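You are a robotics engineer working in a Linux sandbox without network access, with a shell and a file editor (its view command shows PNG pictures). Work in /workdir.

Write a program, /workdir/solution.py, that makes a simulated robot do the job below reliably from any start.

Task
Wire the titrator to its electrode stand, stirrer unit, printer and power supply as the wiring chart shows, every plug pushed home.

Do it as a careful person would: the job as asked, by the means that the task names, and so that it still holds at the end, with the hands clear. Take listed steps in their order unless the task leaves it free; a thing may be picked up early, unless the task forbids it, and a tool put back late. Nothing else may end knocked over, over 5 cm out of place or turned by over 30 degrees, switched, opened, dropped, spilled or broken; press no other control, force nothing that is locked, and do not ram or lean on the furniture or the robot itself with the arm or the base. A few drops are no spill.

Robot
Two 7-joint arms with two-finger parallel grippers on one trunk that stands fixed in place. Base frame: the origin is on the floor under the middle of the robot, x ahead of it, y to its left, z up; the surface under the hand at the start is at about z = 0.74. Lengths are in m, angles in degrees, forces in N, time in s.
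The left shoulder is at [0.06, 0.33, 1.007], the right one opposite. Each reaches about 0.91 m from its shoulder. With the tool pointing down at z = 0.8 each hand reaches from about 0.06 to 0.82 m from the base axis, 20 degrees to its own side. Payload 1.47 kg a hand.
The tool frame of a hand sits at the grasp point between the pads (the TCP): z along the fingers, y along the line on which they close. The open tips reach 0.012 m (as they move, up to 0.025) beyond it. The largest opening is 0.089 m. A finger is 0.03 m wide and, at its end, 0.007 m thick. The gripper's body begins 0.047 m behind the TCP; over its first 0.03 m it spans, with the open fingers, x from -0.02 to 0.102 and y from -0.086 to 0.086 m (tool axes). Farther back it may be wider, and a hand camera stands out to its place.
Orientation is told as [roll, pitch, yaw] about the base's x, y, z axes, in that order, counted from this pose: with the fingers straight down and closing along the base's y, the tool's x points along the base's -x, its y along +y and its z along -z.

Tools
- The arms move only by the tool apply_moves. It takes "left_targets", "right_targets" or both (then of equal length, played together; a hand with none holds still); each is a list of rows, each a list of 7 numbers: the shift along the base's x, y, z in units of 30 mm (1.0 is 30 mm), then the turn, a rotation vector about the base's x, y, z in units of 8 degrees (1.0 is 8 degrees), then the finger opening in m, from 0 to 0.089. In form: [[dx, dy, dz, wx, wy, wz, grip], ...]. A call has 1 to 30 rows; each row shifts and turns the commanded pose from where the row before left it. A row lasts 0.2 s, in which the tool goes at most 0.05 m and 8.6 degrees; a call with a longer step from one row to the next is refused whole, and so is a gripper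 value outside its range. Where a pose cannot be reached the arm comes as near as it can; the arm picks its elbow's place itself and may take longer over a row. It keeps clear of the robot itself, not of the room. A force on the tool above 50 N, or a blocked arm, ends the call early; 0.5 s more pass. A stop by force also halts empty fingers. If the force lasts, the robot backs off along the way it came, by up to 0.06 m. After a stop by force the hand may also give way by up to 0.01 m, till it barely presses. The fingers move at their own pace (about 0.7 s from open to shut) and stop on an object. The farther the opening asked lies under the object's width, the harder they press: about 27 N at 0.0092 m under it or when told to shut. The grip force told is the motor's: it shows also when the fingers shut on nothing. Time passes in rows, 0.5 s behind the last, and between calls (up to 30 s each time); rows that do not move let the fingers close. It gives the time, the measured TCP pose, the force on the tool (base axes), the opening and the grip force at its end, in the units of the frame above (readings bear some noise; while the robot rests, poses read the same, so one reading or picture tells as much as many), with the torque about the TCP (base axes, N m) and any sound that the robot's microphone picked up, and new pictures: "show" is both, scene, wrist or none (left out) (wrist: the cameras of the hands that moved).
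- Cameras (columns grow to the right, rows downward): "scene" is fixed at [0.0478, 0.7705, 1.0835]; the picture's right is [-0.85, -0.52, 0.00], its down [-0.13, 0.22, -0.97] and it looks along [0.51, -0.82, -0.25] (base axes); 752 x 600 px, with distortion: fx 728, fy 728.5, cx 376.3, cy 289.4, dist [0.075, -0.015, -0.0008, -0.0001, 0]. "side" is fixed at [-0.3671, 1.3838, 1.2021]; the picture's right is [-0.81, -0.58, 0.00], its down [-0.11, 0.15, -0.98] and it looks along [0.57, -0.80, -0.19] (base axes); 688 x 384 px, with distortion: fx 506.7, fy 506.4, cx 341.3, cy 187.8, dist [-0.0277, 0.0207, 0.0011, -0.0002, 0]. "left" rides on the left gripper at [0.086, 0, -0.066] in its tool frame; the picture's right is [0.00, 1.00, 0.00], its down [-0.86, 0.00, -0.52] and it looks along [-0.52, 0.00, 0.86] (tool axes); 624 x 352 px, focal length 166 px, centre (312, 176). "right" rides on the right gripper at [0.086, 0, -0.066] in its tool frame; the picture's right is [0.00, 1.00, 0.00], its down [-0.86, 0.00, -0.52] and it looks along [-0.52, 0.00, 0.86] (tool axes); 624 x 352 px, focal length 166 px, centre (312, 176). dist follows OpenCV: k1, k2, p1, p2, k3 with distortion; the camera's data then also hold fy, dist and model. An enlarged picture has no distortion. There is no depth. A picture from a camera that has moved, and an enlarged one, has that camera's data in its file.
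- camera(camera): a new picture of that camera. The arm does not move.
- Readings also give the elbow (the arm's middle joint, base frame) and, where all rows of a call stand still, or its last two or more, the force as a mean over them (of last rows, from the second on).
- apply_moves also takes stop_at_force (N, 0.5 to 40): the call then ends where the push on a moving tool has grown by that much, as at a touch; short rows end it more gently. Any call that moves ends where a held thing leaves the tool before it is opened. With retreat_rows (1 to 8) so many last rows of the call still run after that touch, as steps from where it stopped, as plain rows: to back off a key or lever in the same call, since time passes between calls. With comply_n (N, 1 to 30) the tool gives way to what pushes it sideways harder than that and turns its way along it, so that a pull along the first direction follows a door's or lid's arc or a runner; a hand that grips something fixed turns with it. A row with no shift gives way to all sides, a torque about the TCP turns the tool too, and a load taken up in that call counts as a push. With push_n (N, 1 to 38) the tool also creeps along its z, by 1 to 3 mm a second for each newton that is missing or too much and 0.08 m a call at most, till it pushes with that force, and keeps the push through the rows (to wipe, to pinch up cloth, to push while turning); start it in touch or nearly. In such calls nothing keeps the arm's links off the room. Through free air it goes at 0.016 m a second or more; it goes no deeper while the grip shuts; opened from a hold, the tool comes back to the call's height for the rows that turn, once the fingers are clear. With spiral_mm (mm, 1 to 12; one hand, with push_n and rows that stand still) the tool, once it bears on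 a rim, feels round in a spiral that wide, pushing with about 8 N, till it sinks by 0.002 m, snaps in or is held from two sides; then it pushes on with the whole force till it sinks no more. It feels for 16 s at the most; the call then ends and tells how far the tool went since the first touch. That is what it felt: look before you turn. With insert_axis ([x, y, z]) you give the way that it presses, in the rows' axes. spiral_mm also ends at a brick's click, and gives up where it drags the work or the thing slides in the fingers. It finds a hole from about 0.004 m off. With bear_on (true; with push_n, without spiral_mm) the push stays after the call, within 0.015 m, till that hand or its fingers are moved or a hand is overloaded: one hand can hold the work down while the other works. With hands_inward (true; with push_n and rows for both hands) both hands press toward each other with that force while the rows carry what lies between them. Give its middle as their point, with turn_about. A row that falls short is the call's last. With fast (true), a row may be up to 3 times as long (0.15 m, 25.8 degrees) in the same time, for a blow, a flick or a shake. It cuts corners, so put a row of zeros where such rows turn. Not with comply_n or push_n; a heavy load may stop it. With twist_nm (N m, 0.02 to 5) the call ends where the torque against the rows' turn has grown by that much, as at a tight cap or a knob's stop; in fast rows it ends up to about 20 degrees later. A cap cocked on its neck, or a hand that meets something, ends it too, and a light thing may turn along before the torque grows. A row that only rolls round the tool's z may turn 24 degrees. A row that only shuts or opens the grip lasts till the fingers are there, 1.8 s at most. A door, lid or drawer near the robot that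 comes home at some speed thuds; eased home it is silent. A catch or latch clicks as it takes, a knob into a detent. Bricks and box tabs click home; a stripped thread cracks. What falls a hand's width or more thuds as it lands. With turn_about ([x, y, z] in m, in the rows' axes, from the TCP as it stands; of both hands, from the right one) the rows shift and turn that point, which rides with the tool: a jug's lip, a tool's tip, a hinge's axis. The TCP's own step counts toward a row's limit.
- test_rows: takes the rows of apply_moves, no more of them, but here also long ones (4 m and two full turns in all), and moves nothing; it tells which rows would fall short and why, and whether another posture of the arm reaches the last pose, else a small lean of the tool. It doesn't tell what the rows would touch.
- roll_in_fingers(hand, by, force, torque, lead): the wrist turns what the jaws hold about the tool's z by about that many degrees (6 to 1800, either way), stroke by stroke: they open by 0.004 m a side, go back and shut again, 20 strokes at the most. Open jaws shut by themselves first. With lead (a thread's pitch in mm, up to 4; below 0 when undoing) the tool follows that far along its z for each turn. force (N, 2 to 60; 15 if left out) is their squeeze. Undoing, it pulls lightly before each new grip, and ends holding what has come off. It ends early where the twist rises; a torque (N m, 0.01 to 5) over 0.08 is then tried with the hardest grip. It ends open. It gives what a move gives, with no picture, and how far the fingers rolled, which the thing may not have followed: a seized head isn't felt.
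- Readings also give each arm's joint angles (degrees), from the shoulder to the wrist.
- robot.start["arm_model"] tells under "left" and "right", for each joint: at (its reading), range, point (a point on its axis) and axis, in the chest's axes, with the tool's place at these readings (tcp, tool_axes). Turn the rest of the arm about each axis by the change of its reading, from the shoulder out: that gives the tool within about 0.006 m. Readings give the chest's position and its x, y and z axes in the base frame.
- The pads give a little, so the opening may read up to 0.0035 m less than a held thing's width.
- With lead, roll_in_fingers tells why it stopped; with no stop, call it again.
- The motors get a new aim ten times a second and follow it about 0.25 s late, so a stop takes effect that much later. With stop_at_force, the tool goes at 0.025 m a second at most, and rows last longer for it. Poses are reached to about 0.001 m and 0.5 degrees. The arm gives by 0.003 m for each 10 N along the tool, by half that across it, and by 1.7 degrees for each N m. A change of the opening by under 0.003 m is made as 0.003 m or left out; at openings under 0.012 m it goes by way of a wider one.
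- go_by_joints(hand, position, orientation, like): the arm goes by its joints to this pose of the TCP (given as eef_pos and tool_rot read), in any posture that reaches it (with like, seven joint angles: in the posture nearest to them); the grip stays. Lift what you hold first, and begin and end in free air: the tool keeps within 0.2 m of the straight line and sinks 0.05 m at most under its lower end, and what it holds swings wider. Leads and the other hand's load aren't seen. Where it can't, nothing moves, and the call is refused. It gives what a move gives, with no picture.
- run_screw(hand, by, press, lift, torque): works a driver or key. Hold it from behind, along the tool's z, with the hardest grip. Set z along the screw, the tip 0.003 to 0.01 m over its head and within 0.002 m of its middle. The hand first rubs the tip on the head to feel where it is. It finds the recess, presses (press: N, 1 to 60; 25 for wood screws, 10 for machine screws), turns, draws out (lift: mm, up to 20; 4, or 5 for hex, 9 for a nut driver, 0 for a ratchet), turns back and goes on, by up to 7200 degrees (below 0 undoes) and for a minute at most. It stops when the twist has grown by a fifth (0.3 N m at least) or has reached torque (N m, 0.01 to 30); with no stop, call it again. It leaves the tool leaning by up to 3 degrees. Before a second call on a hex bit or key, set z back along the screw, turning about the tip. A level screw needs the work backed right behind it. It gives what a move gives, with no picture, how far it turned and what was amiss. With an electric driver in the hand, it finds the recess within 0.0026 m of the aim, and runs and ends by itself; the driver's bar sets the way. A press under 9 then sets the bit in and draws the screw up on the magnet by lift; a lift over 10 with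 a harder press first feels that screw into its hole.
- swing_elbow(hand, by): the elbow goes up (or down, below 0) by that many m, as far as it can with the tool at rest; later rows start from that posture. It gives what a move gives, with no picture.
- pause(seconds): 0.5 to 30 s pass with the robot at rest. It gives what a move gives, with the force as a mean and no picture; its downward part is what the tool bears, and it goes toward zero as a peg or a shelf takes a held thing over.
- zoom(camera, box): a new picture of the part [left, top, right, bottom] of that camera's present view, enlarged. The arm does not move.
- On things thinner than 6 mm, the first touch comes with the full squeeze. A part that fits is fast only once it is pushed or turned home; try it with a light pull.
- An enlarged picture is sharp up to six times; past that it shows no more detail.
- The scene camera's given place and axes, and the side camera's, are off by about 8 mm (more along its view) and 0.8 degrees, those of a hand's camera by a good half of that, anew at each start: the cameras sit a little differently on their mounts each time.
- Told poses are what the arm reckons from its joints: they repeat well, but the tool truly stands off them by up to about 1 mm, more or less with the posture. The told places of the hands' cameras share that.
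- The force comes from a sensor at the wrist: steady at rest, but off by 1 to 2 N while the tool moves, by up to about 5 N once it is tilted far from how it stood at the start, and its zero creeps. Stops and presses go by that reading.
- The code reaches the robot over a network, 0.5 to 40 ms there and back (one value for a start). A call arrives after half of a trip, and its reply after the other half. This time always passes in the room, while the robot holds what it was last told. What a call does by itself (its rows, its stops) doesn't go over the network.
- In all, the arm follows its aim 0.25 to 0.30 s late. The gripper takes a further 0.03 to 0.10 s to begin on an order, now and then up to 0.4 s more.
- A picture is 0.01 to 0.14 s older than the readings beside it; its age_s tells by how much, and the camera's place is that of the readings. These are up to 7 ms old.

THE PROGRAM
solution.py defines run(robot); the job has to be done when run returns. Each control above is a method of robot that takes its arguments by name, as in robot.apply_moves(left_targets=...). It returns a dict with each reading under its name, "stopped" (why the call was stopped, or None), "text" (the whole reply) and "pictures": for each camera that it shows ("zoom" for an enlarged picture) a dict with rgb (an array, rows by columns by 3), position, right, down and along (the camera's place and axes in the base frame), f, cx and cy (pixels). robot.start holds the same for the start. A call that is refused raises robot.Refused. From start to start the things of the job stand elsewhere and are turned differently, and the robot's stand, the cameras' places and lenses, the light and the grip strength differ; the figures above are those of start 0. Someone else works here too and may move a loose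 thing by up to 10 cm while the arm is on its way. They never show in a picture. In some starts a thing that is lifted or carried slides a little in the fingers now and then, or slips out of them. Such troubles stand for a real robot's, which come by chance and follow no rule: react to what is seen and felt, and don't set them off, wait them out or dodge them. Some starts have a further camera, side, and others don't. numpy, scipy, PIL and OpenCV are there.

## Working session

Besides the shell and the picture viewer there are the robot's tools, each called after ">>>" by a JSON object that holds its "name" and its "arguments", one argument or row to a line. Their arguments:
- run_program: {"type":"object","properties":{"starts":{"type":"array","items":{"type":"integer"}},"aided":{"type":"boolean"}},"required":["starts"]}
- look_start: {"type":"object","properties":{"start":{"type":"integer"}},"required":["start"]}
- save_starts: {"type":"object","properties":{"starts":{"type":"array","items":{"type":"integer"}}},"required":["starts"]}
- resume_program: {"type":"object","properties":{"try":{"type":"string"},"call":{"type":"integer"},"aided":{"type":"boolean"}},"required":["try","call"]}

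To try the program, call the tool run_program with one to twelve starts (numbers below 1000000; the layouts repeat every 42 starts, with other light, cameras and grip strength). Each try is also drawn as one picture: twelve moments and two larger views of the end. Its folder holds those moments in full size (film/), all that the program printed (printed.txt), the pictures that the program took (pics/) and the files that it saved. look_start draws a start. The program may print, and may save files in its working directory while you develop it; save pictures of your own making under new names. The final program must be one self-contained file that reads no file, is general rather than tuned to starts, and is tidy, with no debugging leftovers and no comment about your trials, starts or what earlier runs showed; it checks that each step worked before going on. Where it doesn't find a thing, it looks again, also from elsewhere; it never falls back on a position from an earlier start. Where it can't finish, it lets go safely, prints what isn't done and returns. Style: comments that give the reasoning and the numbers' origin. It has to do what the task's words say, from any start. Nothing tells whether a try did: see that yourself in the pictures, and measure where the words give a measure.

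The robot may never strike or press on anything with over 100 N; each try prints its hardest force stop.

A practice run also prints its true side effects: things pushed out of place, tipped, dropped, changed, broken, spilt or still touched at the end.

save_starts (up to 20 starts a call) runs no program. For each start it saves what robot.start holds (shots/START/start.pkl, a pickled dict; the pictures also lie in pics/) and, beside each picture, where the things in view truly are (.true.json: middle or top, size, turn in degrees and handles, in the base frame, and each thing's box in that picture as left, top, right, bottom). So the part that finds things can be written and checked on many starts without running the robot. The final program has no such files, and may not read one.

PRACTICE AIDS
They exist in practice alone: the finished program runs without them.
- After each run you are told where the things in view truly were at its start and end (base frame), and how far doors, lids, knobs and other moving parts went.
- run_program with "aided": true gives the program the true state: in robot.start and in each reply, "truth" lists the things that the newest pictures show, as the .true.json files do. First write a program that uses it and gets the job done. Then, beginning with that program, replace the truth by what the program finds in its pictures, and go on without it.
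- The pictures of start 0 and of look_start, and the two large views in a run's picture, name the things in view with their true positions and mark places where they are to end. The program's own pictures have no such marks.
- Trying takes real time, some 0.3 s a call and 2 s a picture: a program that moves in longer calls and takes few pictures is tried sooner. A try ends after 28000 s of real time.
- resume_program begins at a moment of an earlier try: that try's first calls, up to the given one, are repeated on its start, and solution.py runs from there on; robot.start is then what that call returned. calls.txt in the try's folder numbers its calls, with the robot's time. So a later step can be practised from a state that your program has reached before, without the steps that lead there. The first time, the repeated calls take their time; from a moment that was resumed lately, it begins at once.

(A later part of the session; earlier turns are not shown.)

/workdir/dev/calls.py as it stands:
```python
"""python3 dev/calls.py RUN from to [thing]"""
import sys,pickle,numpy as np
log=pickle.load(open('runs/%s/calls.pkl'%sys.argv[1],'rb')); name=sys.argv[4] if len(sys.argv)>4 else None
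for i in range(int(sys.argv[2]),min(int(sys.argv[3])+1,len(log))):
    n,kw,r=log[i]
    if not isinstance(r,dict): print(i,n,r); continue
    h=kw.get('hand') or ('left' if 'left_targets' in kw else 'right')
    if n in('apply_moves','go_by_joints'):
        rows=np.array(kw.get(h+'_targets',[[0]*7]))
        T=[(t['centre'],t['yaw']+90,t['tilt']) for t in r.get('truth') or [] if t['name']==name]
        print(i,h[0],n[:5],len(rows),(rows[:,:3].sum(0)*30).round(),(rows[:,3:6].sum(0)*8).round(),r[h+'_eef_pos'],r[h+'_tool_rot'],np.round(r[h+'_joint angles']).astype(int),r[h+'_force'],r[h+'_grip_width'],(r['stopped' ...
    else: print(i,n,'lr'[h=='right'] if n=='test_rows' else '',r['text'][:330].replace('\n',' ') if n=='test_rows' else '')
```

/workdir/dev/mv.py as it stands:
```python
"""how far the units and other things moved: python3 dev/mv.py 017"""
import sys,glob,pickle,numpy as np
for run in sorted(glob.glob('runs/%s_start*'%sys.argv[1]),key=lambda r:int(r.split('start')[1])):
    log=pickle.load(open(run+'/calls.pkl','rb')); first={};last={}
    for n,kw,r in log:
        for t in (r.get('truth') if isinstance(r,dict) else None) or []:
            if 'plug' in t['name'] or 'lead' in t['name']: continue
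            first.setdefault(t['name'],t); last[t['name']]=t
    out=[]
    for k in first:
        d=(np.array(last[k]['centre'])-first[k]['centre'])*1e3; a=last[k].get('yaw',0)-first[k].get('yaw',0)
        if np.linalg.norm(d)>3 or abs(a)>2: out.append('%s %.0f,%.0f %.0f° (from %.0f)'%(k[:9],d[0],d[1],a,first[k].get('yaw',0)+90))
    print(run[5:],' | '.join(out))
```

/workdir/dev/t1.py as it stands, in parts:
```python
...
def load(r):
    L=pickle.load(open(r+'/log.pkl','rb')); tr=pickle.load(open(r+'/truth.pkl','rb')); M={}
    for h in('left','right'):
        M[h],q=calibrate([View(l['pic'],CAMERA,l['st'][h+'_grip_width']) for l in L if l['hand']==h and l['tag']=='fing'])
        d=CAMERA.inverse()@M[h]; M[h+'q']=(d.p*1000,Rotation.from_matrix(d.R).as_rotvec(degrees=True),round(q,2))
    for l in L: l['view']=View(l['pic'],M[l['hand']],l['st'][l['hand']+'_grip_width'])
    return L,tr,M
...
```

>>> {"name": "run_program", "arguments": {
  "starts": [84,85,86,89,90,92,93,94,97,98,99,103],
  "aided": true
}}

```text
start 84: the program ran to its end; ended at 763 s after 399 calls; force stops 0; side effects: none; picture: runs/026_start84/film.png
truly, at the start (base frame, m): red lead middle [0.427, 0.01, 0.744]; red plug middle [0.532, 0.068, 0.747], turned -74.0 degrees; red plug middle [0.535, 0.003, 0.747], turned -76.0 degrees; yellow lead middle [0.477, 0.409, 0.742]; yellow plug middle [0.584, 0.378, 0.746], turned -121.0 degrees; yellow plug middle [0.556, 0.33, 0.746], turned -121.0 degrees; blue lead middle [0.457, -0.266, 0.742]; blue plug middle [0.563, -0.236, 0.746], turned -89.0 degrees; blue plug middle [0.564, -0.292, 0.746], turned -89.0 degrees; black lead middle [0.509, 0.022, 0.742]; black plug middle [0.616, -0.005, 0.746], turned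 -120.0 degrees; black plug middle [0.586, -0.056, 0.746], turned -114.0 degrees; printer middle [0.727, -0.208, 0.787], turned -96.0 degrees; stirrer unit middle [0.727, 0.2, 0.779], turned -94.0 degrees; power supply middle [0.697, -0.349, 0.779], turned -101.0 degrees; titrator middle [0.735, -0.006, 0.821], turned -91.0 degrees
truly, at the end (base frame, m): red lead middle [0.547, 0.205, 0.762]; red plug middle [0.655, 0.33, 0.785], turned -90.0 degrees; red plug middle [0.653, 0.09, 0.785], turned -91.0 degrees; yellow lead middle [0.542, 0.129, 0.758]; yellow plug middle [0.644, 0.206, 0.785], turned -94.0 degrees; yellow plug middle [0.652, 0.014, 0.785], turned -91.0 degrees; blue lead middle [0.537, -0.126, 0.758]; blue plug middle [0.649, -0.062, 0.785], turned -91.0 degrees; blue plug middle [0.642, -0.199, 0.785], turned -96.0 degrees; black lead middle [0.526, -0.207, 0.757]; black plug middle [0.649, -0.101, 0.785], turned -90.0 degrees; black plug middle [0.613, -0.332, 0.785], turned -102.0 degrees

start 85: the program ran to its end; ended at 765 s after 429 calls; force stops 0; side effects: none; picture: runs/026_start85/film.png
truly, at the start (base frame, m): red lead middle [0.4, 0.107, 0.744]; red plug middle [0.512, 0.107, 0.746], turned -102.0 degrees; red plug middle [0.501, 0.057, 0.747], turned -106.0 degrees; yellow lead middle [0.416, 0.334, 0.742]; yellow plug middle [0.51, 0.395, 0.746], turned -72.0 degrees; yellow plug middle [0.527, 0.342, 0.746], turned -72.0 degrees; blue lead middle [0.437, -0.113, 0.743]; blue plug middle [0.546, -0.14, 0.746], turned -125.0 degrees; blue plug middle [0.514, -0.186, 0.746], turned -125.0 degrees; black lead middle [0.388, -0.01, 0.742]; black plug middle [0.496, -0.029, 0.746], turned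 -114.0 degrees; black plug middle [0.473, -0.08, 0.746], turned -114.0 degrees; stirrer unit middle [0.68, 0.243, 0.779], turned -85.0 degrees; titrator middle [0.645, 0.045, 0.821], turned -91.0 degrees; electrode stand middle [0.688, 0.38, 0.85], turned -90.0 degrees
truly, at the end (base frame, m): red lead middle [0.478, 0.274, 0.756]; red plug middle [0.605, 0.38, 0.785], turned -90.0 degrees; red plug middle [0.563, 0.141, 0.785], turned -91.0 degrees; yellow lead middle [0.468, 0.157, 0.758]; yellow plug middle [0.597, 0.236, 0.785], turned -85.0 degrees; yellow plug middle [0.562, 0.065, 0.785], turned -91.0 degrees; blue lead middle [0.463, -0.087, 0.757]; blue plug middle [0.559, -0.011, 0.785], turned -91.0 degrees; blue plug middle [0.584, -0.16, 0.785], turned -91.0 degrees; black lead middle [0.46, -0.16, 0.758]; black plug middle [0.559, -0.049, 0.785], turned -90.0 degrees; black plug middle [0.568, -0.283, 0.785], turned -108.0 degrees

start 86: the program ran to its end; ended at 676 s after 386 calls; force stops 0; side effects: none; picture: runs/026_start86/film.png
truly, at the start (base frame, m): red lead middle [0.31, -0.002, 0.742]; red plug middle [0.42, 0.02, 0.746], turned -93.0 degrees; red plug middle [0.417, -0.036, 0.746], turned -93.0 degrees; yellow lead middle [0.351, 0.205, 0.742]; yellow plug middle [0.455, 0.247, 0.746], turned -83.0 degrees; yellow plug middle [0.462, 0.191, 0.746], turned -83.0 degrees; blue lead middle [0.318, -0.395, 0.742]; blue plug middle [0.425, -0.371, 0.746], turned -92.0 degrees; blue plug middle [0.423, -0.427, 0.746], turned -92.0 degrees; black lead middle [0.294, -0.219, 0.742]; black plug middle [0.383, -0.153, 0.746], turned -68.0 degrees; black plug middle [0.404, -0.205, 0.746], turned -68.0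 degrees; titrator middle [0.564, -0.043, 0.821], turned -85.0 degrees; stirrer unit middle [0.58, 0.156, 0.779], turned -91.0 degrees; printer middle [0.573, -0.249, 0.787], turned -93.0 degrees; electrode stand middle [0.57, 0.276, 0.85], turned -87.0 degrees
truly, at the end (base frame, m): red lead middle [0.374, 0.164, 0.756]; red plug middle [0.487, 0.272, 0.785], turned -87.0 degrees; red plug middle [0.473, 0.045, 0.785], turned -86.0 degrees; yellow lead middle [0.378, 0.066, 0.758]; yellow plug middle [0.496, 0.158, 0.785], turned -92.0 degrees; yellow plug middle [0.479, -0.031, 0.785], turned -86.0 degrees; blue lead middle [0.377, -0.169, 0.757]; blue plug middle [0.483, -0.107, 0.785], turned -85.0 degrees; blue plug middle [0.488, -0.245, 0.785], turned -92.0 degrees; black lead middle [0.37, -0.257, 0.758]; black plug middle [0.487, -0.145, 0.785], turned -85.0 degrees; black plug middle [0.463, -0.378, 0.785], turned -99.0 degrees; power supply middle [0.547, -0.39, 0.779], turned -98.0 degrees; electrode stand middle [0.57, 0.276, 0.85], turned -87.0 degrees

start 89: the program ran to its end; ended at 708 s after 395 calls; force stops 0; side effects: none; picture: runs/026_start89/film.png
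truly, at the start (base frame, m): red lead middle [0.391, -0.013, 0.742]; red plug middle [0.494, 0.032, 0.746], turned -81.0 degrees; red plug middle [0.503, -0.023, 0.746], turned -81.0 degrees; yellow lead middle [0.3, 0.222, 0.729]; yellow plug middle [0.406, 0.251, 0.746], turned -90.0 degrees; yellow plug middle [0.406, 0.195, 0.746], turned -90.0 degrees; blue lead middle [0.333, -0.326, 0.737]; blue plug middle [0.441, -0.257, 0.747], turned -63.0 degrees; blue plug middle [0.434, -0.333, 0.747], turned -80.0 degrees; black lead middle [0.43, -0.278, 0.742]; black plug middle [0.505, -0.194, 0.746], turned -54.0 degrees; black plug middle [0.533, -0.241, 0.746], turned -56.0 degrees; printer middle [0.688, -0.255, 0.787], turned -90.0 degrees; titrator middle [0.664, -0.054, 0.821], turned -88.0 degrees; power supply middle [0.687, -0.374, 0.779], turned -92.0 degrees; stirrer unit middle [0.682, 0.153, 0.779], turned -89.0 degrees
truly, at the end (base frame, m): red lead middle [0.482, 0.164, 0.756]; red plug middle [0.601, 0.272, 0.785], turned -88.0 degrees; red plug middle [0.578, 0.037, 0.785], turned -88.0 degrees; yellow lead middle [0.481, 0.053, 0.759]; yellow plug middle [0.599, 0.151, 0.785], turned -89.0 degrees; yellow plug middle [0.58, -0.039, 0.785], turned -88.0 degrees; blue lead middle [0.485, -0.202, 0.757]; blue plug middle [0.582, -0.115, 0.785], turned -87.0 degrees; blue plug middle [0.603, -0.255, 0.785], turned -90.0 degrees; black lead middle [0.487, -0.253, 0.757]; black plug middle [0.583, -0.153, 0.785], turned -87.0 degrees; black plug middle [0.602, -0.37, 0.786], turned -92.0 degrees

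start 90: the program ran to its end; ended at 611 s after 336 calls; force stops 0; side effects: none; picture: runs/026_start90/film.png
truly, at the start (base frame, m): red lead middle [0.313, -0.125, 0.744]; red plug middle [0.405, -0.067, 0.746], turned -64.0 degrees; red plug middle [0.429, -0.118, 0.746], turned -64.0 degrees; yellow lead middle [0.253, 0.222, 0.741]; yellow plug middle [0.363, 0.203, 0.746], turned -115.0 degrees; yellow plug middle [0.34, 0.152, 0.746], turned -115.0 degrees; blue lead middle [0.282, -0.335, 0.744]; blue plug middle [0.387, -0.354, 0.747], turned -117.0 degrees; blue plug middle [0.368, -0.408, 0.746], turned -111.0 degrees; black lead middle [0.289, -0.255, 0.742]; black plug middle [0.383, -0.197, 0.746], turned -73.0 degrees; black plug middle [0.399, -0.251, 0.746], turned -73.0 degrees; printer middle [0.588, -0.305, 0.787], turned -90.0 degrees; power supply middle [0.552, -0.44, 0.779], turned -92.0 degrees; titrator middle [0.586, -0.102, 0.821], turned -89.0 degrees; stirrer unit middle [0.564, 0.099, 0.779], turned -87.0 degrees
truly, at the end (base frame, m): red lead middle [0.379, 0.107, 0.758]; red plug middle [0.474, 0.228, 0.785], turned -83.0 degrees; red plug middle [0.502, -0.008, 0.785], turned -90.0 degrees; yellow lead middle [0.382, -0.001, 0.757]; yellow plug middle [0.481, 0.095, 0.785], turned -87.0 degrees; yellow plug middle [0.502, -0.084, 0.785], turned -90.0 degrees; blue lead middle [0.394, -0.228, 0.757]; blue plug middle [0.501, -0.161, 0.785], turned -89.0 degrees; blue plug middle [0.503, -0.305, 0.785], turned -90.0 degrees; black lead middle [0.381, -0.31, 0.757]; black plug middle [0.502, -0.199, 0.785], turned -89.0 degrees; black plug middle [0.467, -0.437, 0.785], turned -92.0 degrees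; power supply middle [0.552, -0.44, 0.779], turned -92.0 degrees; printer middle [0.588, -0.305, 0.787], turned -90.0 degrees

start 92: the program ran to its end; ended at 1461 s after 1066 calls; force stops 2, the hardest at 843 N; side effects: none; picture: runs/026_start92/film.png
truly, at the start (base frame, m): red lead middle [0.342, -0.033, 0.742]; red plug middle [0.448, 0.01, 0.746], turned -84.0 degrees; red plug middle [0.454, -0.046, 0.746], turned -84.0 degrees; yellow lead middle [0.341, 0.217, 0.742]; yellow plug middle [0.448, 0.251, 0.746], turned -87.0 degrees; yellow plug middle [0.451, 0.195, 0.746], turned -87.0 degrees; blue lead middle [0.268, -0.275, 0.742]; blue plug middle [0.377, -0.288, 0.746], turned -111.0 degrees; blue plug middle [0.357, -0.34, 0.746], turned -111.0 degrees; black lead middle [0.317, -0.108, 0.744]; black plug middle [0.429, -0.117, 0.747], turned -106.0 degrees; black plug middle [0.409, -0.168, 0.746], turned -111.0 degrees; printer middle [0.588, -0.255, 0.787], turned -90.0 degrees; titrator middle [0.576, -0.048, 0.821], turned -92.0 degrees; power supply middle [0.588, -0.38, 0.779], turned -90.0 degrees; stirrer unit middle [0.588, 0.155, 0.779], turned -90.0 degrees
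truly, at the end (base frame, m): red lead middle [0.39, 0.182, 0.756]; red plug middle [0.5, 0.286, 0.785], turned -94.0 degrees; red plug middle [0.497, 0.05, 0.785], turned -92.0 degrees; yellow lead middle [0.388, 0.071, 0.758]; yellow plug middle [0.504, 0.155, 0.785], turned -90.0 degrees; yellow plug middle [0.493, -0.026, 0.785], turned -93.0 degrees; blue lead middle [0.439, -0.139, 0.75]; blue plug middle [0.488, -0.102, 0.785], turned -92.0 degrees; blue plug middle [0.602, -0.179, 0.747], turned -99.0 degrees; black lead middle [0.389, -0.253, 0.756]; black plug middle [0.487, -0.14, 0.785], turned -91.0 degrees; black plug middle [0.5, -0.379, 0.785], turned -90.0 degrees; power supply middle [0.587, -0.38, 0.779], turned -90.0 degrees; electrode stand middle [0.583, 0.28, 0.85], turned -94.0 degrees
Not done: the blue lead is not plugged into the printer.

start 93: the program ran to its end; ended at 588 s after 335 calls; force stops 0; side effects: none; picture: runs/026_start93/film.png
truly, at the start (base frame, m): red lead middle [0.34, 0.138, 0.743]; red plug middle [0.436, 0.194, 0.747], turned -76.0 degrees; red plug middle [0.454, 0.141, 0.746], turned -75.0 degrees; yellow lead middle [0.366, 0.276, 0.742]; yellow plug middle [0.444, 0.355, 0.746], turned -59.0 degrees; yellow plug middle [0.474, 0.308, 0.746], turned -62.0 degrees; blue lead middle [0.373, -0.127, 0.742]; blue plug middle [0.476, -0.163, 0.746], turned -123.0 degrees; blue plug middle [0.446, -0.209, 0.746], turned -123.0 degrees; black lead middle [0.368, -0.082, 0.744]; black plug middle [0.471, -0.032, 0.746], turned -81.0 degrees; black plug middle [0.474, -0.087, 0.747], turned -84.0 degrees; printer middle [0.638, -0.105, 0.787], turned -90.0 degrees; power supply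 middle [0.638, -0.23, 0.779], turned -90.0 degrees; titrator middle [0.613, 0.099, 0.821], turned -95.0 degrees; stirrer unit middle [0.638, 0.305, 0.779], turned -90.0 degrees
truly, at the end (base frame, m): red lead middle [0.433, 0.304, 0.762]; red plug middle [0.547, 0.431, 0.785], turned -91.0 degrees; red plug middle [0.538, 0.201, 0.785], turned -95.0 degrees; yellow lead middle [0.441, 0.251, 0.758]; yellow plug middle [0.554, 0.305, 0.785], turned -90.0 degrees; yellow plug middle [0.531, 0.126, 0.785], turned -95.0 degrees; blue lead middle [0.43, -0.031, 0.758]; blue plug middle [0.523, 0.05, 0.785], turned -95.0 degrees; blue plug middle [0.553, -0.104, 0.785], turned -91.0 degrees; black lead middle [0.433, -0.119, 0.756]; black plug middle [0.519, 0.012, 0.785], turned -95.0 degrees; black plug middle [0.552, -0.23, 0.785], turned -90.0 degrees; electrode stand middle [0.63, 0.429, 0.85], turned -91.0 degrees

start 94: the program ran to its end; ended at 643 s after 370 calls; force stops 0; side effects: none; picture: runs/026_start94/film.png
truly, at the start (base frame, m): red lead middle [0.341, 0.195, 0.743]; red plug middle [0.454, 0.208, 0.746], turned -96.0 degrees; red plug middle [0.445, 0.154, 0.746], turned -98.0 degrees; yellow lead middle [0.283, 0.324, 0.743]; yellow plug middle [0.398, 0.359, 0.746], turned -88.0 degrees; yellow plug middle [0.382, 0.297, 0.747], turned -85.0 degrees; blue lead middle [0.276, -0.174, 0.742]; blue plug middle [0.38, -0.141, 0.746], turned -88.0 degrees; blue plug middle [0.383, -0.197, 0.746], turned -88.0 degrees; black lead middle [0.324, -0.007, 0.742]; black plug middle [0.433, 0.007, 0.746], turned -98.0 degrees; black plug middle [0.426, -0.049, 0.746], turned -98.0 degrees; stirrer unit middle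 [0.578, 0.257, 0.779], turned -88.0 degrees; printer middle [0.539, -0.154, 0.787], turned -89.0 degrees; electrode stand middle [0.568, 0.394, 0.85], turned -77.0 degrees; power supply middle [0.581, -0.283, 0.779], turned -99.0 degrees
truly, at the end (base frame, m): red lead middle [0.376, 0.257, 0.757]; red plug middle [0.487, 0.376, 0.785], turned -77.0 degrees; red plug middle [0.483, 0.146, 0.785], turned -88.0 degrees; yellow lead middle [0.381, 0.159, 0.758]; yellow plug middle [0.495, 0.254, 0.785], turned -88.0 degrees; yellow plug middle [0.486, 0.07, 0.785], turned -88.0 degrees; blue lead middle [0.362, -0.078, 0.757]; blue plug middle [0.487, -0.006, 0.785], turned -87.0 degrees; blue plug middle [0.453, -0.155, 0.785], turned -90.0 degrees; black lead middle [0.388, -0.157, 0.757]; black plug middle [0.489, -0.044, 0.785], turned -87.0 degrees; black plug middle [0.498, -0.27, 0.785], turned -100.0 degrees; electrode stand middle [0.568, 0.394, 0.85], turned -77.0 degrees; power supply middle [0.582, -0.283, 0.779], turned -99.0 degrees

start 97: the program ran to its end; ended at 593 s after 333 calls; force stops 0; side effects: none; picture: runs/026_start97/film.png
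truly, at the start (base frame, m): red lead middle [0.419, -0.014, 0.742]; red plug middle [0.507, -0.034, 0.746], turned -77.0 degrees; red plug middle [0.519, -0.088, 0.746], turned -77.0 degrees; yellow lead middle [0.384, 0.248, 0.742]; yellow plug middle [0.48, 0.305, 0.746], turned -74.0 degrees; yellow plug middle [0.495, 0.251, 0.746], turned -74.0 degrees; blue lead middle [0.251, -0.282, 0.73]; blue plug middle [0.359, -0.277, 0.746], turned -102.0 degrees; blue plug middle [0.347, -0.332, 0.747], turned -102.0 degrees; black lead middle [0.334, -0.178, 0.742]; black plug middle [0.406, -0.095, 0.746], turned -56.0 degrees; black plug middle [0.437, -0.141, 0.746], turned -56.0 degrees; power supply middle [0.591, -0.375, 0.779], turned -88.0 degrees; printer middle [0.619, -0.244, 0.787], turned -88.0 degrees; titrator middle [0.638, -0.05, 0.821], turned -90.0 degrees; stirrer unit middle [0.635, 0.154, 0.779], turned -93.0 degrees
truly, at the end (base frame, m): red lead middle [0.441, 0.192, 0.757]; red plug middle [0.544, 0.278, 0.785], turned -91.0 degrees; red plug middle [0.555, 0.045, 0.785], turned -90.0 degrees; yellow lead middle [0.443, 0.068, 0.757]; yellow plug middle [0.551, 0.159, 0.785], turned -93.0 degrees; yellow plug middle [0.555, -0.031, 0.785], turned -90.0 degrees; blue lead middle [0.436, -0.175, 0.757]; blue plug middle [0.553, -0.107, 0.785], turned -89.0 degrees; blue plug middle [0.534, -0.247, 0.785], turned -88.0 degrees; black lead middle [0.423, -0.246, 0.762]; black plug middle [0.553, -0.145, 0.785], turned -90.0 degrees; black plug middle [0.505, -0.377, 0.785], turned -90.0 degrees; power supply middle [0.591, -0.375, 0.779], turned -88.0 degrees

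start 98: the program ran to its end; ended at 931 s after 485 calls; force stops 0; side effects: none; picture: runs/026_start98/film.png
truly, at the start (base frame, m): red lead middle [0.475, 0.037, 0.742]; red plug middle [0.587, 0.032, 0.746], turned -107.0 degrees; red plug middle [0.571, -0.022, 0.746], turned -107.0 degrees; yellow lead middle [0.473, 0.298, 0.742]; yellow plug middle [0.582, 0.273, 0.746], turned -118.0 degrees; yellow plug middle [0.556, 0.223, 0.746], turned -118.0 degrees; blue lead middle [0.44, -0.204, 0.742]; blue plug middle [0.549, -0.202, 0.746], turned -103.0 degrees; blue plug middle [0.536, -0.256, 0.746], turned -103.0 degrees; black lead middle [0.483, -0.154, 0.744]; black plug middle [0.588, -0.084, 0.746], turned -66.0 degrees; black plug middle [0.611, -0.135, 0.746], turned -66.0 degrees; stirrer unit middle [0.715, 0.199, 0.779], turned -92.0 degrees; electrode stand middle [0.738, 0.33, 0.85], turned -90.0 degrees
truly, at the end (base frame, m): red lead middle [0.55, 0.213, 0.757]; red plug middle [0.654, 0.33, 0.785], turned -90.0 degrees; red plug middle [0.655, 0.095, 0.785], turned -90.0 degrees; yellow lead middle [0.534, 0.11, 0.757]; yellow plug middle [0.632, 0.201, 0.785], turned -92.0 degrees; yellow plug middle [0.655, 0.019, 0.785], turned -90.0 degrees; blue lead middle [0.546, -0.137, 0.756]; blue plug middle [0.653, -0.057, 0.785], turned -90.0 degrees; blue plug middle [0.652, -0.205, 0.785], turned -90.0 degrees; black lead middle [0.553, -0.215, 0.779]; black plug middle [0.652, -0.095, 0.785], turned 90.0 degrees; black plug middle [0.628, -0.33, 0.785], turned 94.0 degrees

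start 99: the program ran to its end; ended at 676 s after 369 calls; force stops 0; side effects: none; picture: runs/026_start99/film.png
truly, at the start (base frame, m): red lead middle [0.319, 0.077, 0.742]; red plug middle [0.431, 0.09, 0.746], turned -98.0 degrees; red plug middle [0.423, 0.035, 0.746], turned -98.0 degrees; yellow lead middle [0.339, 0.337, 0.742]; yellow plug middle [0.441, 0.291, 0.746], turned -129.0 degrees; yellow plug middle [0.406, 0.247, 0.746], turned -129.0 degrees; blue lead middle [0.256, -0.361, 0.731]; blue plug middle [0.337, -0.287, 0.747], turned -63.0 degrees; blue plug middle [0.362, -0.337, 0.746], turned -63.0 degrees; black lead middle [0.391, -0.112, 0.742]; black plug middle [0.498, -0.087, 0.746], turned -91.0 degrees; black plug middle [0.497, -0.143, 0.746], turned -91.0 degrees; stirrer unit middle [0.638, 0.155, 0.779], turned -90.0 degrees; electrode stand middle [0.631, 0.271, 0.85], turned -90.0 degrees; titrator middle [0.624, -0.043, 0.821], turned -89.0 degrees
truly, at the end (base frame, m): red lead middle [0.435, 0.162, 0.757]; red plug middle [0.548, 0.271, 0.785], turned -90.0 degrees; red plug middle [0.54, 0.052, 0.785], turned -90.0 degrees; yellow lead middle [0.438, 0.066, 0.757]; yellow plug middle [0.554, 0.155, 0.785], turned -90.0 degrees; yellow plug middle [0.54, -0.025, 0.785], turned -90.0 degrees; blue lead middle [0.429, -0.173, 0.757]; blue plug middle [0.539, -0.1, 0.785], turned -89.0 degrees; blue plug middle [0.533, -0.251, 0.785], turned -89.0 degrees; black lead middle [0.421, -0.256, 0.758]; black plug middle [0.539, -0.139, 0.785], turned -89.0 degrees; black plug middle [0.512, -0.375, 0.785], turned -89.0 degrees; power supply middle [0.598, -0.372, 0.779], turned -88.0 degrees

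start 103: the program ran to its end; ended at 673 s after 365 calls; force stops 0; side effects: none; picture: runs/026_start103/film.png
truly, at the start (base frame, m): red lead middle [0.368, 0.133, 0.742]; red plug middle [0.475, 0.167, 0.746], turned -87.0 degrees; red plug middle [0.478, 0.111, 0.746], turned -87.0 degrees; yellow lead middle [0.292, 0.409, 0.74]; yellow plug middle [0.398, 0.444, 0.746], turned -87.0 degrees; yellow plug middle [0.401, 0.388, 0.746], turned -87.0 degrees; blue lead middle [0.408, -0.225, 0.742]; blue plug middle [0.493, -0.155, 0.746], turned -65.0 degrees; blue plug middle [0.517, -0.206, 0.746], turned -65.0 degrees; black lead middle [0.363, -0.057, 0.742]; black plug middle [0.465, -0.015, 0.746], turned -82.0 degrees; black plug middle [0.472, -0.071, 0.746], turned -82.0 degrees; printer middle [0.612, -0.096, 0.787], turned -85.0 degrees; titrator middle [0.614, 0.104, 0.821], turned -89.0 degrees; power supply middle [0.632, -0.235, 0.779], turned -91.0 degrees; wiring chart middle [0.846, 0.053, 0.918], turned -92.0 degrees
truly, at the end (base frame, m): red lead middle [0.419, 0.307, 0.757]; red plug middle [0.523, 0.432, 0.785], turned -84.0 degrees; red plug middle [0.53, 0.197, 0.785], turned -89.0 degrees; yellow lead middle [0.432, 0.215, 0.758]; yellow plug middle [0.554, 0.305, 0.784], turned -90.0 degrees; yellow plug middle [0.531, 0.121, 0.785], turned -89.0 degrees; blue lead middle [0.421, -0.027, 0.756]; blue plug middle [0.53, 0.045, 0.785], turned -89.0 degrees; blue plug middle [0.527, -0.104, 0.785], turned -85.0 degrees; black lead middle [0.435, -0.119, 0.76]; black plug middle [0.531, 0.007, 0.785], turned -87.0 degrees; black plug middle [0.547, -0.233, 0.785], turned -91.0 degrees; electrode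 stand middle [0.606, 0.441, 0.85], turned -84.0 degrees
```

```bash
cd /workdir; python3 dev/ev.py 026; python3 dev/mv.py 026; grep -n "CONNECT\|TROUBLE\|pulled\|pushed" runs/026_start92/dbg.txt | cut -c1-130 | head -50; python3 - <<'EOF'
import pickle
log=pickle.load(open('runs/026_start92/calls.pkl','rb'))
for i,(n,kw,r) in enumerate(log):
    if isinstance(r,dict) and r.get('stopped') and 'as was asked' not in r['stopped']: print(i,n,r['stopped'][:250])
EOF
```

```text
026_start84 connects 11 calls 400 real 1260 home 2 1 1 2 3 2 2 1 | 
    entries 301:-36,0,30(0/257) 320:36,0,30(8/177)
    [83] TROUBLE the red plug has to be taken anew
    [220] TROUBLE there is no room beside the black plug
    [310] TROUBLE the yellow plug is not squarely in the fingers
026_start85 connects 10 calls 430 real 1255 home 2 1 1 3 2 1 2 2 | 
    [232] TROUBLE there is no room beside the red plug
026_start86 connects 10 calls 387 real 1148 home 2 1 2 2 1 2 1 2 | 
    [156] TROUBLE there is no room beside the red plug
    [329] TROUBLE there is no room beside the blue plug
026_start89 connects 11 calls 396 real 1160 home 2 1 2 2 3 2 2 1 | 
    entries 274:-24,0,30(1/98) 310:36,0,30(0/121) 346:12,0,30(0/11)
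    [114] TROUBLE the fingers met something beside the red plug
    [131] TROUBLE the fingers met something beside the red plug
    [150] TROUBLE the red plug lies badly
026_start90 connects 8 calls 337 real 1057 home 1 1 2 3 1 2 3 2 | 
    entries 33:24,0,30(0/89) 106:24,0,30(0/215) 253:0,0,23(0/23)
026_start92 connects 13 calls 1067 real 2032 home 1 2 2 1 0 3 2 -13 | Not done: the blue lead is not plugged into the printer.
    entries 236:0,32,30(0/111) 255:12,0,30(0/130) 327:36,0,30(34/197)
    [157] TROUBLE there is no room beside the red plug
    [245] TROUBLE the blue plug is not squarely in the fingers
    [343] TROUBLE the blue plug has slid in the fingers
    [369] TROUBLE there is no room beside the blue plug
    [394] TROUBLE the blue plug is tilted in the fingers
026_start93 connects 8 calls 336 real 1041 home 1 2 1 2 2 1 1 2 | 
    entries 65:24,0,30(0/112)
026_start94 connects 9 calls 371 real 1110 home 2 1 1 2 2 2 3 1 | 
    entries 146:24,0,30(0/63)
    [315] TROUBLE there is no room beside the blue plug
026_start97 connects 8 calls 334 real 1033 home 2 3 2 3 1 2 2 1 | 
    entries 143:36,0,30(0/163) 213:-24,0,30(5/121) 250:0,32,30(0/241)
026_start98 connects 16 calls 486 real 1351 home 1 3 3 2 2 2 2 1 | 
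    entries 129:24,0,30(0/142) 385:36,0,30(0/377) 402:24,0,30(0/348)
    [119] TROUBLE the red plug has to be taken anew
    [221] TROUBLE there is no room beside the black plug
    [234] TROUBLE the right arm does not get where it has to
    [247] TROUBLE the right arm does not get where it has to
    [375] TROUBLE the black plug lies badly
    [390] TROUBLE the black plug has moved
    [407] TROUBLE the black plug has moved
    [428] TROUBLE the black plug lies badly
026_start99 connects 9 calls 370 real 1130 home 2 1 2 2 2 3 2 0 | 
    entries 245:0,0,30(12/12) 284:0,0,23(0/48)
    [121] TROUBLE there is no room beside the black plug
026_start103 connects 9 calls 366 real 1147 home 2 2 2 1 1 2 1 2 | 
    entries 69:24,0,30(0/295) 317:-12,0,30(0/227)
    [270] TROUBLE there is no room beside the blue plug
026_start84 
026_start85 
026_start86 
026_start89 
026_start90 
026_start92 
026_start93 
026_start94 
026_start97 
026_start98 
026_start99 
026_start103 
17:[28] CONNECT bla>tit [432.1 -119.0 746.5|0.0 0.0 -20.0] failures 0 wound 0 goal None
35:[56] pushed True 8.15 slid 1.50
41:[63] CONNECT red>ele [451.6 10.1 746.5|0.0 0.0 10.0] failures 0 wound 0 goal None
60:[93] pushed True 8.29 slid -0.70
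66:[100] CONNECT yel>tit [453.3 194.0 746.5|0.0 0.0 0.0] failures 0 wound 0 goal None
84:[128] pushed True 10.85 slid -0.01
90:[135] CONNECT red>tit [451.0 -1.6 746.5|0.0 0.0 -70.0] failures 0 wound 0 goal None
99:[157] TROUBLE there is no room beside the red plug
105:[161] CONNECT blu>tit [380.9 -287.2 746.5|0.0 0.0 -20.0] failures 0 wound 0 goal None
123:[189] pushed True 8.11 slid 1.16
129:[196] CONNECT bla>pow [411.5 -171.3 746.5|0.0 0.0 -20.0] failures 0 wound 0 goal None
146:[223] pushed True 7.40 slid -0.11
152:[230] CONNECT blu>pri [373.2 -331.3 746.5|0.0 0.0 -70.0] failures 0 wound 0 goal None
159:[245] TROUBLE the blue plug is not squarely in the fingers
165:[249] CONNECT red>tit [427.6 177.6 746.5|0.0 0.0 -80.0] failures 1 wound 0 goal None
184:[278] pushed True 12.13 slid 1.24
190:[285] CONNECT yel>sti [447.5 182.1 746.5|0.0 0.0 50.0] failures 0 wound 0 goal None
208:[314] pushed True 5.80 slid -0.67
214:[321] CONNECT blu>pri [375.8 -367.2 746.5|-0.0 -0.0 -110.0] failures 1 wound 0 goal None
223:[343] TROUBLE the blue plug has slid in the fingers
229:[347] CONNECT blu>pri [482.9 -279.5 746.5|0.0 0.0 -40.0] failures 2 wound 0 goal None
238:[369] TROUBLE there is no room beside the blue plug
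244:[373] CONNECT blu>pri [461.6 -279.2 746.5|0.0 0.0 -30.0] failures 3 wound 0 goal None
253:[394] TROUBLE the blue plug is tilted in the fingers
273:[419] pulled 16.10 [-30.3 0.6 0.0|0.4 -0.2 0.3] True
290:[439] CONNECT bla>pow [411.2 -335.4 746.5|0.0 0.0 -20.0] failures 0 wound 0 goal None
307:[468] pushed True 7.49 slid -1.13
242 apply_moves stopped in row 1 (right hand): the force on the tool passed its limit at 843 N (the readings are from after the stop); the commanded pose is now the measured one
243 apply_moves stopped in row 1 (right hand): the arm was blocked; the commanded pose is now the measured one
244 apply_moves stopped in row 1 (right hand): the arm was blocked; the commanded pose is now the measured one
245 apply_moves stopped in row 1 (right hand): the arm was blocked; the commanded pose is now the measured one
246 apply_moves stopped in row 1 (right hand): the force on the tool passed its limit at 76 N (the readings are from after the stop); the commanded pose is now the measured one
```

```bash
cd /workdir && python3 dev/calls.py 026_start92 228 250 "blue plug" && wc -l dev/p*.py
```

```text
228 zoom  
229 l apply 10 [  45. -350.  -80.] [  0.   0. -45.] [0.3757, 0.1501, 0.9993] [0.3, 0.0, 0.1] [  69  -27  -34  132  -16   71 -136] [-0.2, -0.1, 0.6] 0.0301  ([0.488, -0.102, 0.785], -2.0, 91) ([0.37, -0.33, 0.746], -74.0, 90)
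230 zoom  
231 r apply 8 [ -45. -252.   81.] [  0.  -0. -45.] [0.3299, -0.501, 1.0799] [0.4, 0.4, -44.9] [  40  -53  -44  124  -33   98 -130] [0.4, 0.4, -0.5] 0.0301  ([0.488, -0.102, 0.785], -2.0, 91) ([0.37, -0.33, 0.746], -74.0, 90)
232 l apply 10 [-46. 350.  81.] [-0. -0. 45.] [0.33, 0.5016, 1.0813] [-0.4, 0.1, 44.8] [  39  -52  -43  124  -33   98 -131] [-0.2, 0.2, 0.2] 0.0301  ([0.488, -0.102, 0.785], -2.0, 91) ([0.37, -0.33, 0.746], -74.0, 90)
233 r go_by 1 [0 0 0] [0 0 0] [0.3303, -0.4998, 1.08] [0.0, -0.1, -44.8] [  31  -47  -40  125  -28   94 -136] [0.1, 0.0, -0.4] 0.0301  ([0.488, -0.102, 0.785], -2.0, 91) ([0.37, -0.33, 0.746], -74.0, 90)
234 test_rows r every row is in reach
235 r apply 6 [120. 168. -80.] [ 0.  0. 45.] [0.4502, -0.3318, 1.0] [-0.1, 0.2, -0.1] [  60  -28  -51  127  -22   73 -161] [0.2, -0.2, -0.3] 0.0301  ([0.488, -0.102, 0.785], -2.0, 91) ([0.37, -0.33, 0.746], -74.0, 90)
236 zoom  
237 r apply 10 [-79.  11. -83.] [ -0.  -0. -74.] [0.3707, -0.3204, 0.917] [0.1, -0.2, -74.8] [ 36 -33 -32 152 -20  59 -87] [0.2, -0.2, -0.2] 0.0301  ([0.488, -0.102, 0.785], -2.0, 91) ([0.37, -0.33, 0.746], -74.0, 90)
238 r apply 6 [   0.   -0. -100.] [0. 0. 0.] [0.3718, -0.3202, 0.8172] [-0.1, 0.3, -74.1] [ 38 -18 -40 159 -19  36 -91] [0.3, 0.1, 0.3] 0.0301  ([0.488, -0.102, 0.785], -2.0, 91) ([0.37, -0.33, 0.746], -74.0, 90)
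239 zoom  
240 r apply 1 [26.  6.  2.] [-0. -0. -0.] [0.3976, -0.3145, 0.8194] [-0.2, -0.2, -74.2] [ 42 -12 -41 154 -14  36 -93] [0.3, -0.1, -0.2] 0.0301  ([0.488, -0.102, 0.785], -2.0, 91) ([0.37, -0.33, 0.746], -74.0, 90)
241 r apply 18 [-31.  -8. -50.] [ 0. -0. -0.] [0.3669, -0.3229, 0.7695] [0.3, -0.2, -74.1] [ 42  -6 -43 162 -12  22 -96] [0.1, -0.1, -0.1] 0.0301  ([0.488, -0.102, 0.785], -2.0, 91) ([0.37, -0.33, 0.746], -74.0, 90)
242 r apply 1 [0. 0. 0.] [0. 0. 0.] [0.4529, -0.2586, 0.9115] [21.9, 7.6, -70.4] [ 44 -25 -40 155  -8  26 -97] [-13.9, 6.4, -0.3] 0.0756 stopped in row 1 (right hand): the force on the tool passed its limit  ([0.488, -0.102, 0.785], -2.0, 91) ([0.372, -0.366, 0.749], 254.0, 84)
243 r apply 1 [0. 0. 0.] [0. 0. 0.] [0.4353, -0.2461, 0.9093] [22.7, 6.9, -68.5] [ 41 -29 -36 159 -10  25 -95] [-4.7, 4.9, -12.6] 0.0469 stopped in row 1 (right hand): the arm was blocked; the commanded pose ([0.488, -0.102, 0.785], -2.0, 91) ([0.372, -0.366, 0.749], 254.0, 84)
244 r apply 5 [ 0.  0. 50.] [0. 0. 0.] [0.4428, -0.2514, 0.9366] [25.1, 6.6, -68.4] [ 38 -34 -33 158 -12  28 -95] [7.4, 15.9, -15.1] 0.0224 stopped in row 1 (right hand): the arm was blocked; the commanded pose ([0.488, -0.102, 0.785], -2.0, 91) ([0.372, -0.366, 0.749], 254.0, 84)
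245 r apply 1 [0. 0. 0.] [0. 0. 0.] [0.4166, -0.2616, 0.9405] [23.0, 6.8, -68.4] [ 35 -40 -31 160 -13  35 -94] [12.2, 8.5, -31.1] 0.0224 stopped in row 1 (right hand): the arm was blocked; the commanded pose ([0.488, -0.102, 0.785], -2.0, 91) ([0.372, -0.366, 0.749], 254.0, 84)
246 r apply 10 [-41.  14.  59.] [-24.   8.  69.] [0.2269, -0.2367, 0.7779] [-1.4, 11.5, -63.8] [ 42 -37 -39 182 -20  35 -89] [-1.9, 1.9, 1.3] 0.0245 stopped in row 1 (right hand): the force on the tool passed its limit  ([0.488, -0.102, 0.785], -2.0, 91) ([0.372, -0.366, 0.749], 254.0, 84)
247 zoom  
248 l apply 10 [  45. -350.  -81.] [  0.   0. -45.] [0.3742, 0.1526, 1.0009] [0.1, 0.0, -0.1] [  70  -28  -34  133  -16   72 -136] [-0.4, 0.2, 0.2] 0.0301  ([0.488, -0.102, 0.785], -2.0, 91) ([0.372, -0.366, 0.749], 254.0, 84)
249 zoom  
250 r apply 14 [ 103. -263.  302.] [-9. -8. 19.] [0.3295, -0.5015, 1.0778] [-0.1, 0.5, -44.8] [  62  -71  -45  121  -46  114 -114] [-0.2, -0.1, -0.5] 0.0304  ([0.488, -0.102, 0.785], -2.0, 91) ([0.372, -0.366, 0.749], 254.0, 84)
   809 dev/p1_vision.py
   729 dev/p1_vision_011.py
   731 dev/p1_vision_015.py
   784 dev/p1_vision_017.py
   808 dev/p1_vision_024.py
   154 dev/p2_hand.py
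   138 dev/p2_hand_014.py
   142 dev/p2_hand_015.py
   149 dev/p2_hand_017.py
   154 dev/p2_hand_024.py
   748 dev/p3_job.py
   489 dev/p3_job_011.py
   595 dev/p3_job_014.py
   628 dev/p3_job_015.py
   702 dev/p3_job_017.py
   741 dev/p3_job_024.py
  8501 total
```

```bash
cd /workdir && cat dev/p2_hand.py
```

```text
# ---------------------------------------------------------------- the hands

WIDE = 0.089
AJAR = 0.03  # passes a plug with 7 mm to spare on each side
NARROW = 0.023  # and with 3.5 mm: for tight places

# The wrist's last joint has its stop where the hand points along the forearm. From this
# posture, elbow out, the hand turns a good half turn outward but only 30 to 75 degrees
# inward; with every other joint mirrored it is the other way round.
POSTURE = np.array([40, -30, -40, 125, -20, 80, -120])
MIRRORED = np.array([-1, 1, -1, 1, -1, 1, -1])


class Trouble(Exception):
    """A step did not work."""


class Hand:
    """One arm with its gripper and camera."""

    def __init__(self, robot, side):
        self.robot, self.side = robot, side
        self.outward = 1 if side == "left" else -1
        self.reply = robot.start
        self.opening = self.width
        self.mount = CAMERA
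        self.parked = False
        self.turns_inward = None

    @property
    def pose(self):
        turn = Rotation.from_euler("xyz", self.reply[self.side + "_tool_rot"], degrees=True)
        return Pose(self.reply[self.side + "_eef_pos"], turn.as_matrix())

    @property
    def width(self):
        return self.reply[self.side + "_grip_width"]

    @property
    def holding(self):
        """Whether the fingers are shut on a plug (13 mm at its thinnest), not on a cord or nothing."""
        return self.opening == 0 and self.width > 0.011

    @property
    def on_its_side(self):
        return self.width < (BODY[1] + BODY[2]) * MM

    @property
    def force(self):
        return np.array(self.reply[self.side + "_force"])

    def rows(self, targets, step, swing=8):
        """Rows along straight lines through the targets, `step` m or `swing` degrees at most each."""
        rows, here = [], self.pose
        for target in targets:
            shift = target.p - here.p
            turn = turn_between(here, target)
            count = int(max(length(shift) / step, length(turn) / swing)) + 1
            rows += [[*map(float, shift / count / 0.03), *map(float, turn / count / 8), self.opening]] * count
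            here = target
        return rows

    def play(self, rows, **options):
        """Plays the rows; tells whether they ran to their end."""
        self.parked = False
        for first in range(0, len(rows), 30):
            self.reply = self.robot.apply_moves(**{self.side + "_targets": rows[first:first + 30]}, **options)
            if self.reply["stopped"]:
                return False
        return True

    def still(self, count):
        return [[0.0] * 6 + [self.opening]] * count

    def move(self, *targets, step=0.04, **options):
        return self.play(self.rows(targets, step), **options)

    def reaches(self, *targets):
        rows = self.rows(targets, step=1, swing=60)
        return "would fall short" not in self.robot.test_rows(**{self.side + "_targets": rows})["text"]

    def nudge(self, shift, turn=(0, 0, 0), **options):
        """A slow step (m; rotation vector, degrees) from where the hand was last told to be."""
        count = int(length(shift) / MM - 0.01) + 1
        row = [*map(float, np.divide(shift, count * 0.03)), *map(float, np.divide(turn, count * 8)), self.opening]
        # The still rows at the end make the force reading a mean at rest.
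        return self.play([row] * count + self.still(2), **options)

    def is_at(self, target, within):
        return length(self.pose.p - target.p) < within and length(turn_between(self.pose, target)) < 4

    def check_at(self, target):
        """Rows that fall short of their pose end without a stop, so arrival has to be checked."""
        if not self.is_at(target, 0.008):
            raise Trouble(f"the {self.side} arm does not get where it has to")

    def heard(self, sound):
        return any(line.startswith("heard") and sound in line for line in self.reply["text"].split("\n"))

    def set_opening(self, opening):
        self.opening = opening
        self.play(self.still(1))

    def look(self, point=None, zoom=1.0):
        """A picture, enlarged about the point."""
        if point is None:
            return View(self.robot.camera(camera=self.side)["pictures"][self.side], self.mount, self.width)
        seen = (self.pose @ self.mount).inverse()(point)
        half = np.round(PICTURE / zoom / 2)
        middle = np.round(np.clip(PICTURE / 2 + FOCAL * seen[:2] / seen[2], half, PICTURE - half))
        box = [int(value) for value in (*(middle - half), *(middle + half))]
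        return View(self.robot.zoom(camera=self.side, box=box)["pictures"]["zoom"], self.mount, self.width)

    @property
    def berth(self):
        """A pose at the arm's own side, out of the other hand's way and view, well off the wrist's stop."""
        return level([0.33, 0.5 * self.outward, 1.08], 45 * self.outward if self.turns_inward is False else 0)

    def park(self):
        if not self.parked:
            here = self.pose
            # Back as well as up: a stretched arm cannot go straight up.
            self.move(Pose([here.p[0] - 0.04, here.p[1], max(here.p[2], 0.95)], here.R), self.berth)
            self.parked = True
            if not self.is_at(self.berth, 0.03):  # a joint came to its stop on the way
                self.wind(bool(self.turns_inward))

    def wind(self, inward):
        """Takes the posture from which the hand turns far inward, or outward; in use, the elbow sags from it."""
        self.park()
        self.turns_inward = inward
        self.reply = self.robot.go_by_joints(
            hand=self.side, position=self.berth.p.tolist(), orientation=[0, 0, float(self.berth.heading)],
            like=(POSTURE * (MIRRORED if inward else 1)).tolist())
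        dbg(self.side, "wound", inward, np.round(self.reply[self.side + "_joint angles"]), self.reply["stopped"] or "")

    def calibrate(self):
        """Finds the camera's true pose from the fingers, open and ajar, before the bench."""
        best = 0
        for x, y in ((0.4, 0.2), (0.45, 0.1), (0.38, 0.35)):
            self.mount, views = CAMERA, []
            self.move(level([x, y * self.outward, 0.88], 0))
            for opening, zoom in ((WIDE, 2.5), (AJAR, 3)):
                self.set_opening(opening)
                views.append(self.look(self.pose([0, 0, -0.005]), zoom))
            mount, quality = calibrate(views)
            if quality > best:
                best, found = quality, mount
            if quality > 0.75:
                break
        self.mount = found
        dbg(self.side, "calibrated", round(best, 2), fmt(CAMERA.inverse() @ found))
```

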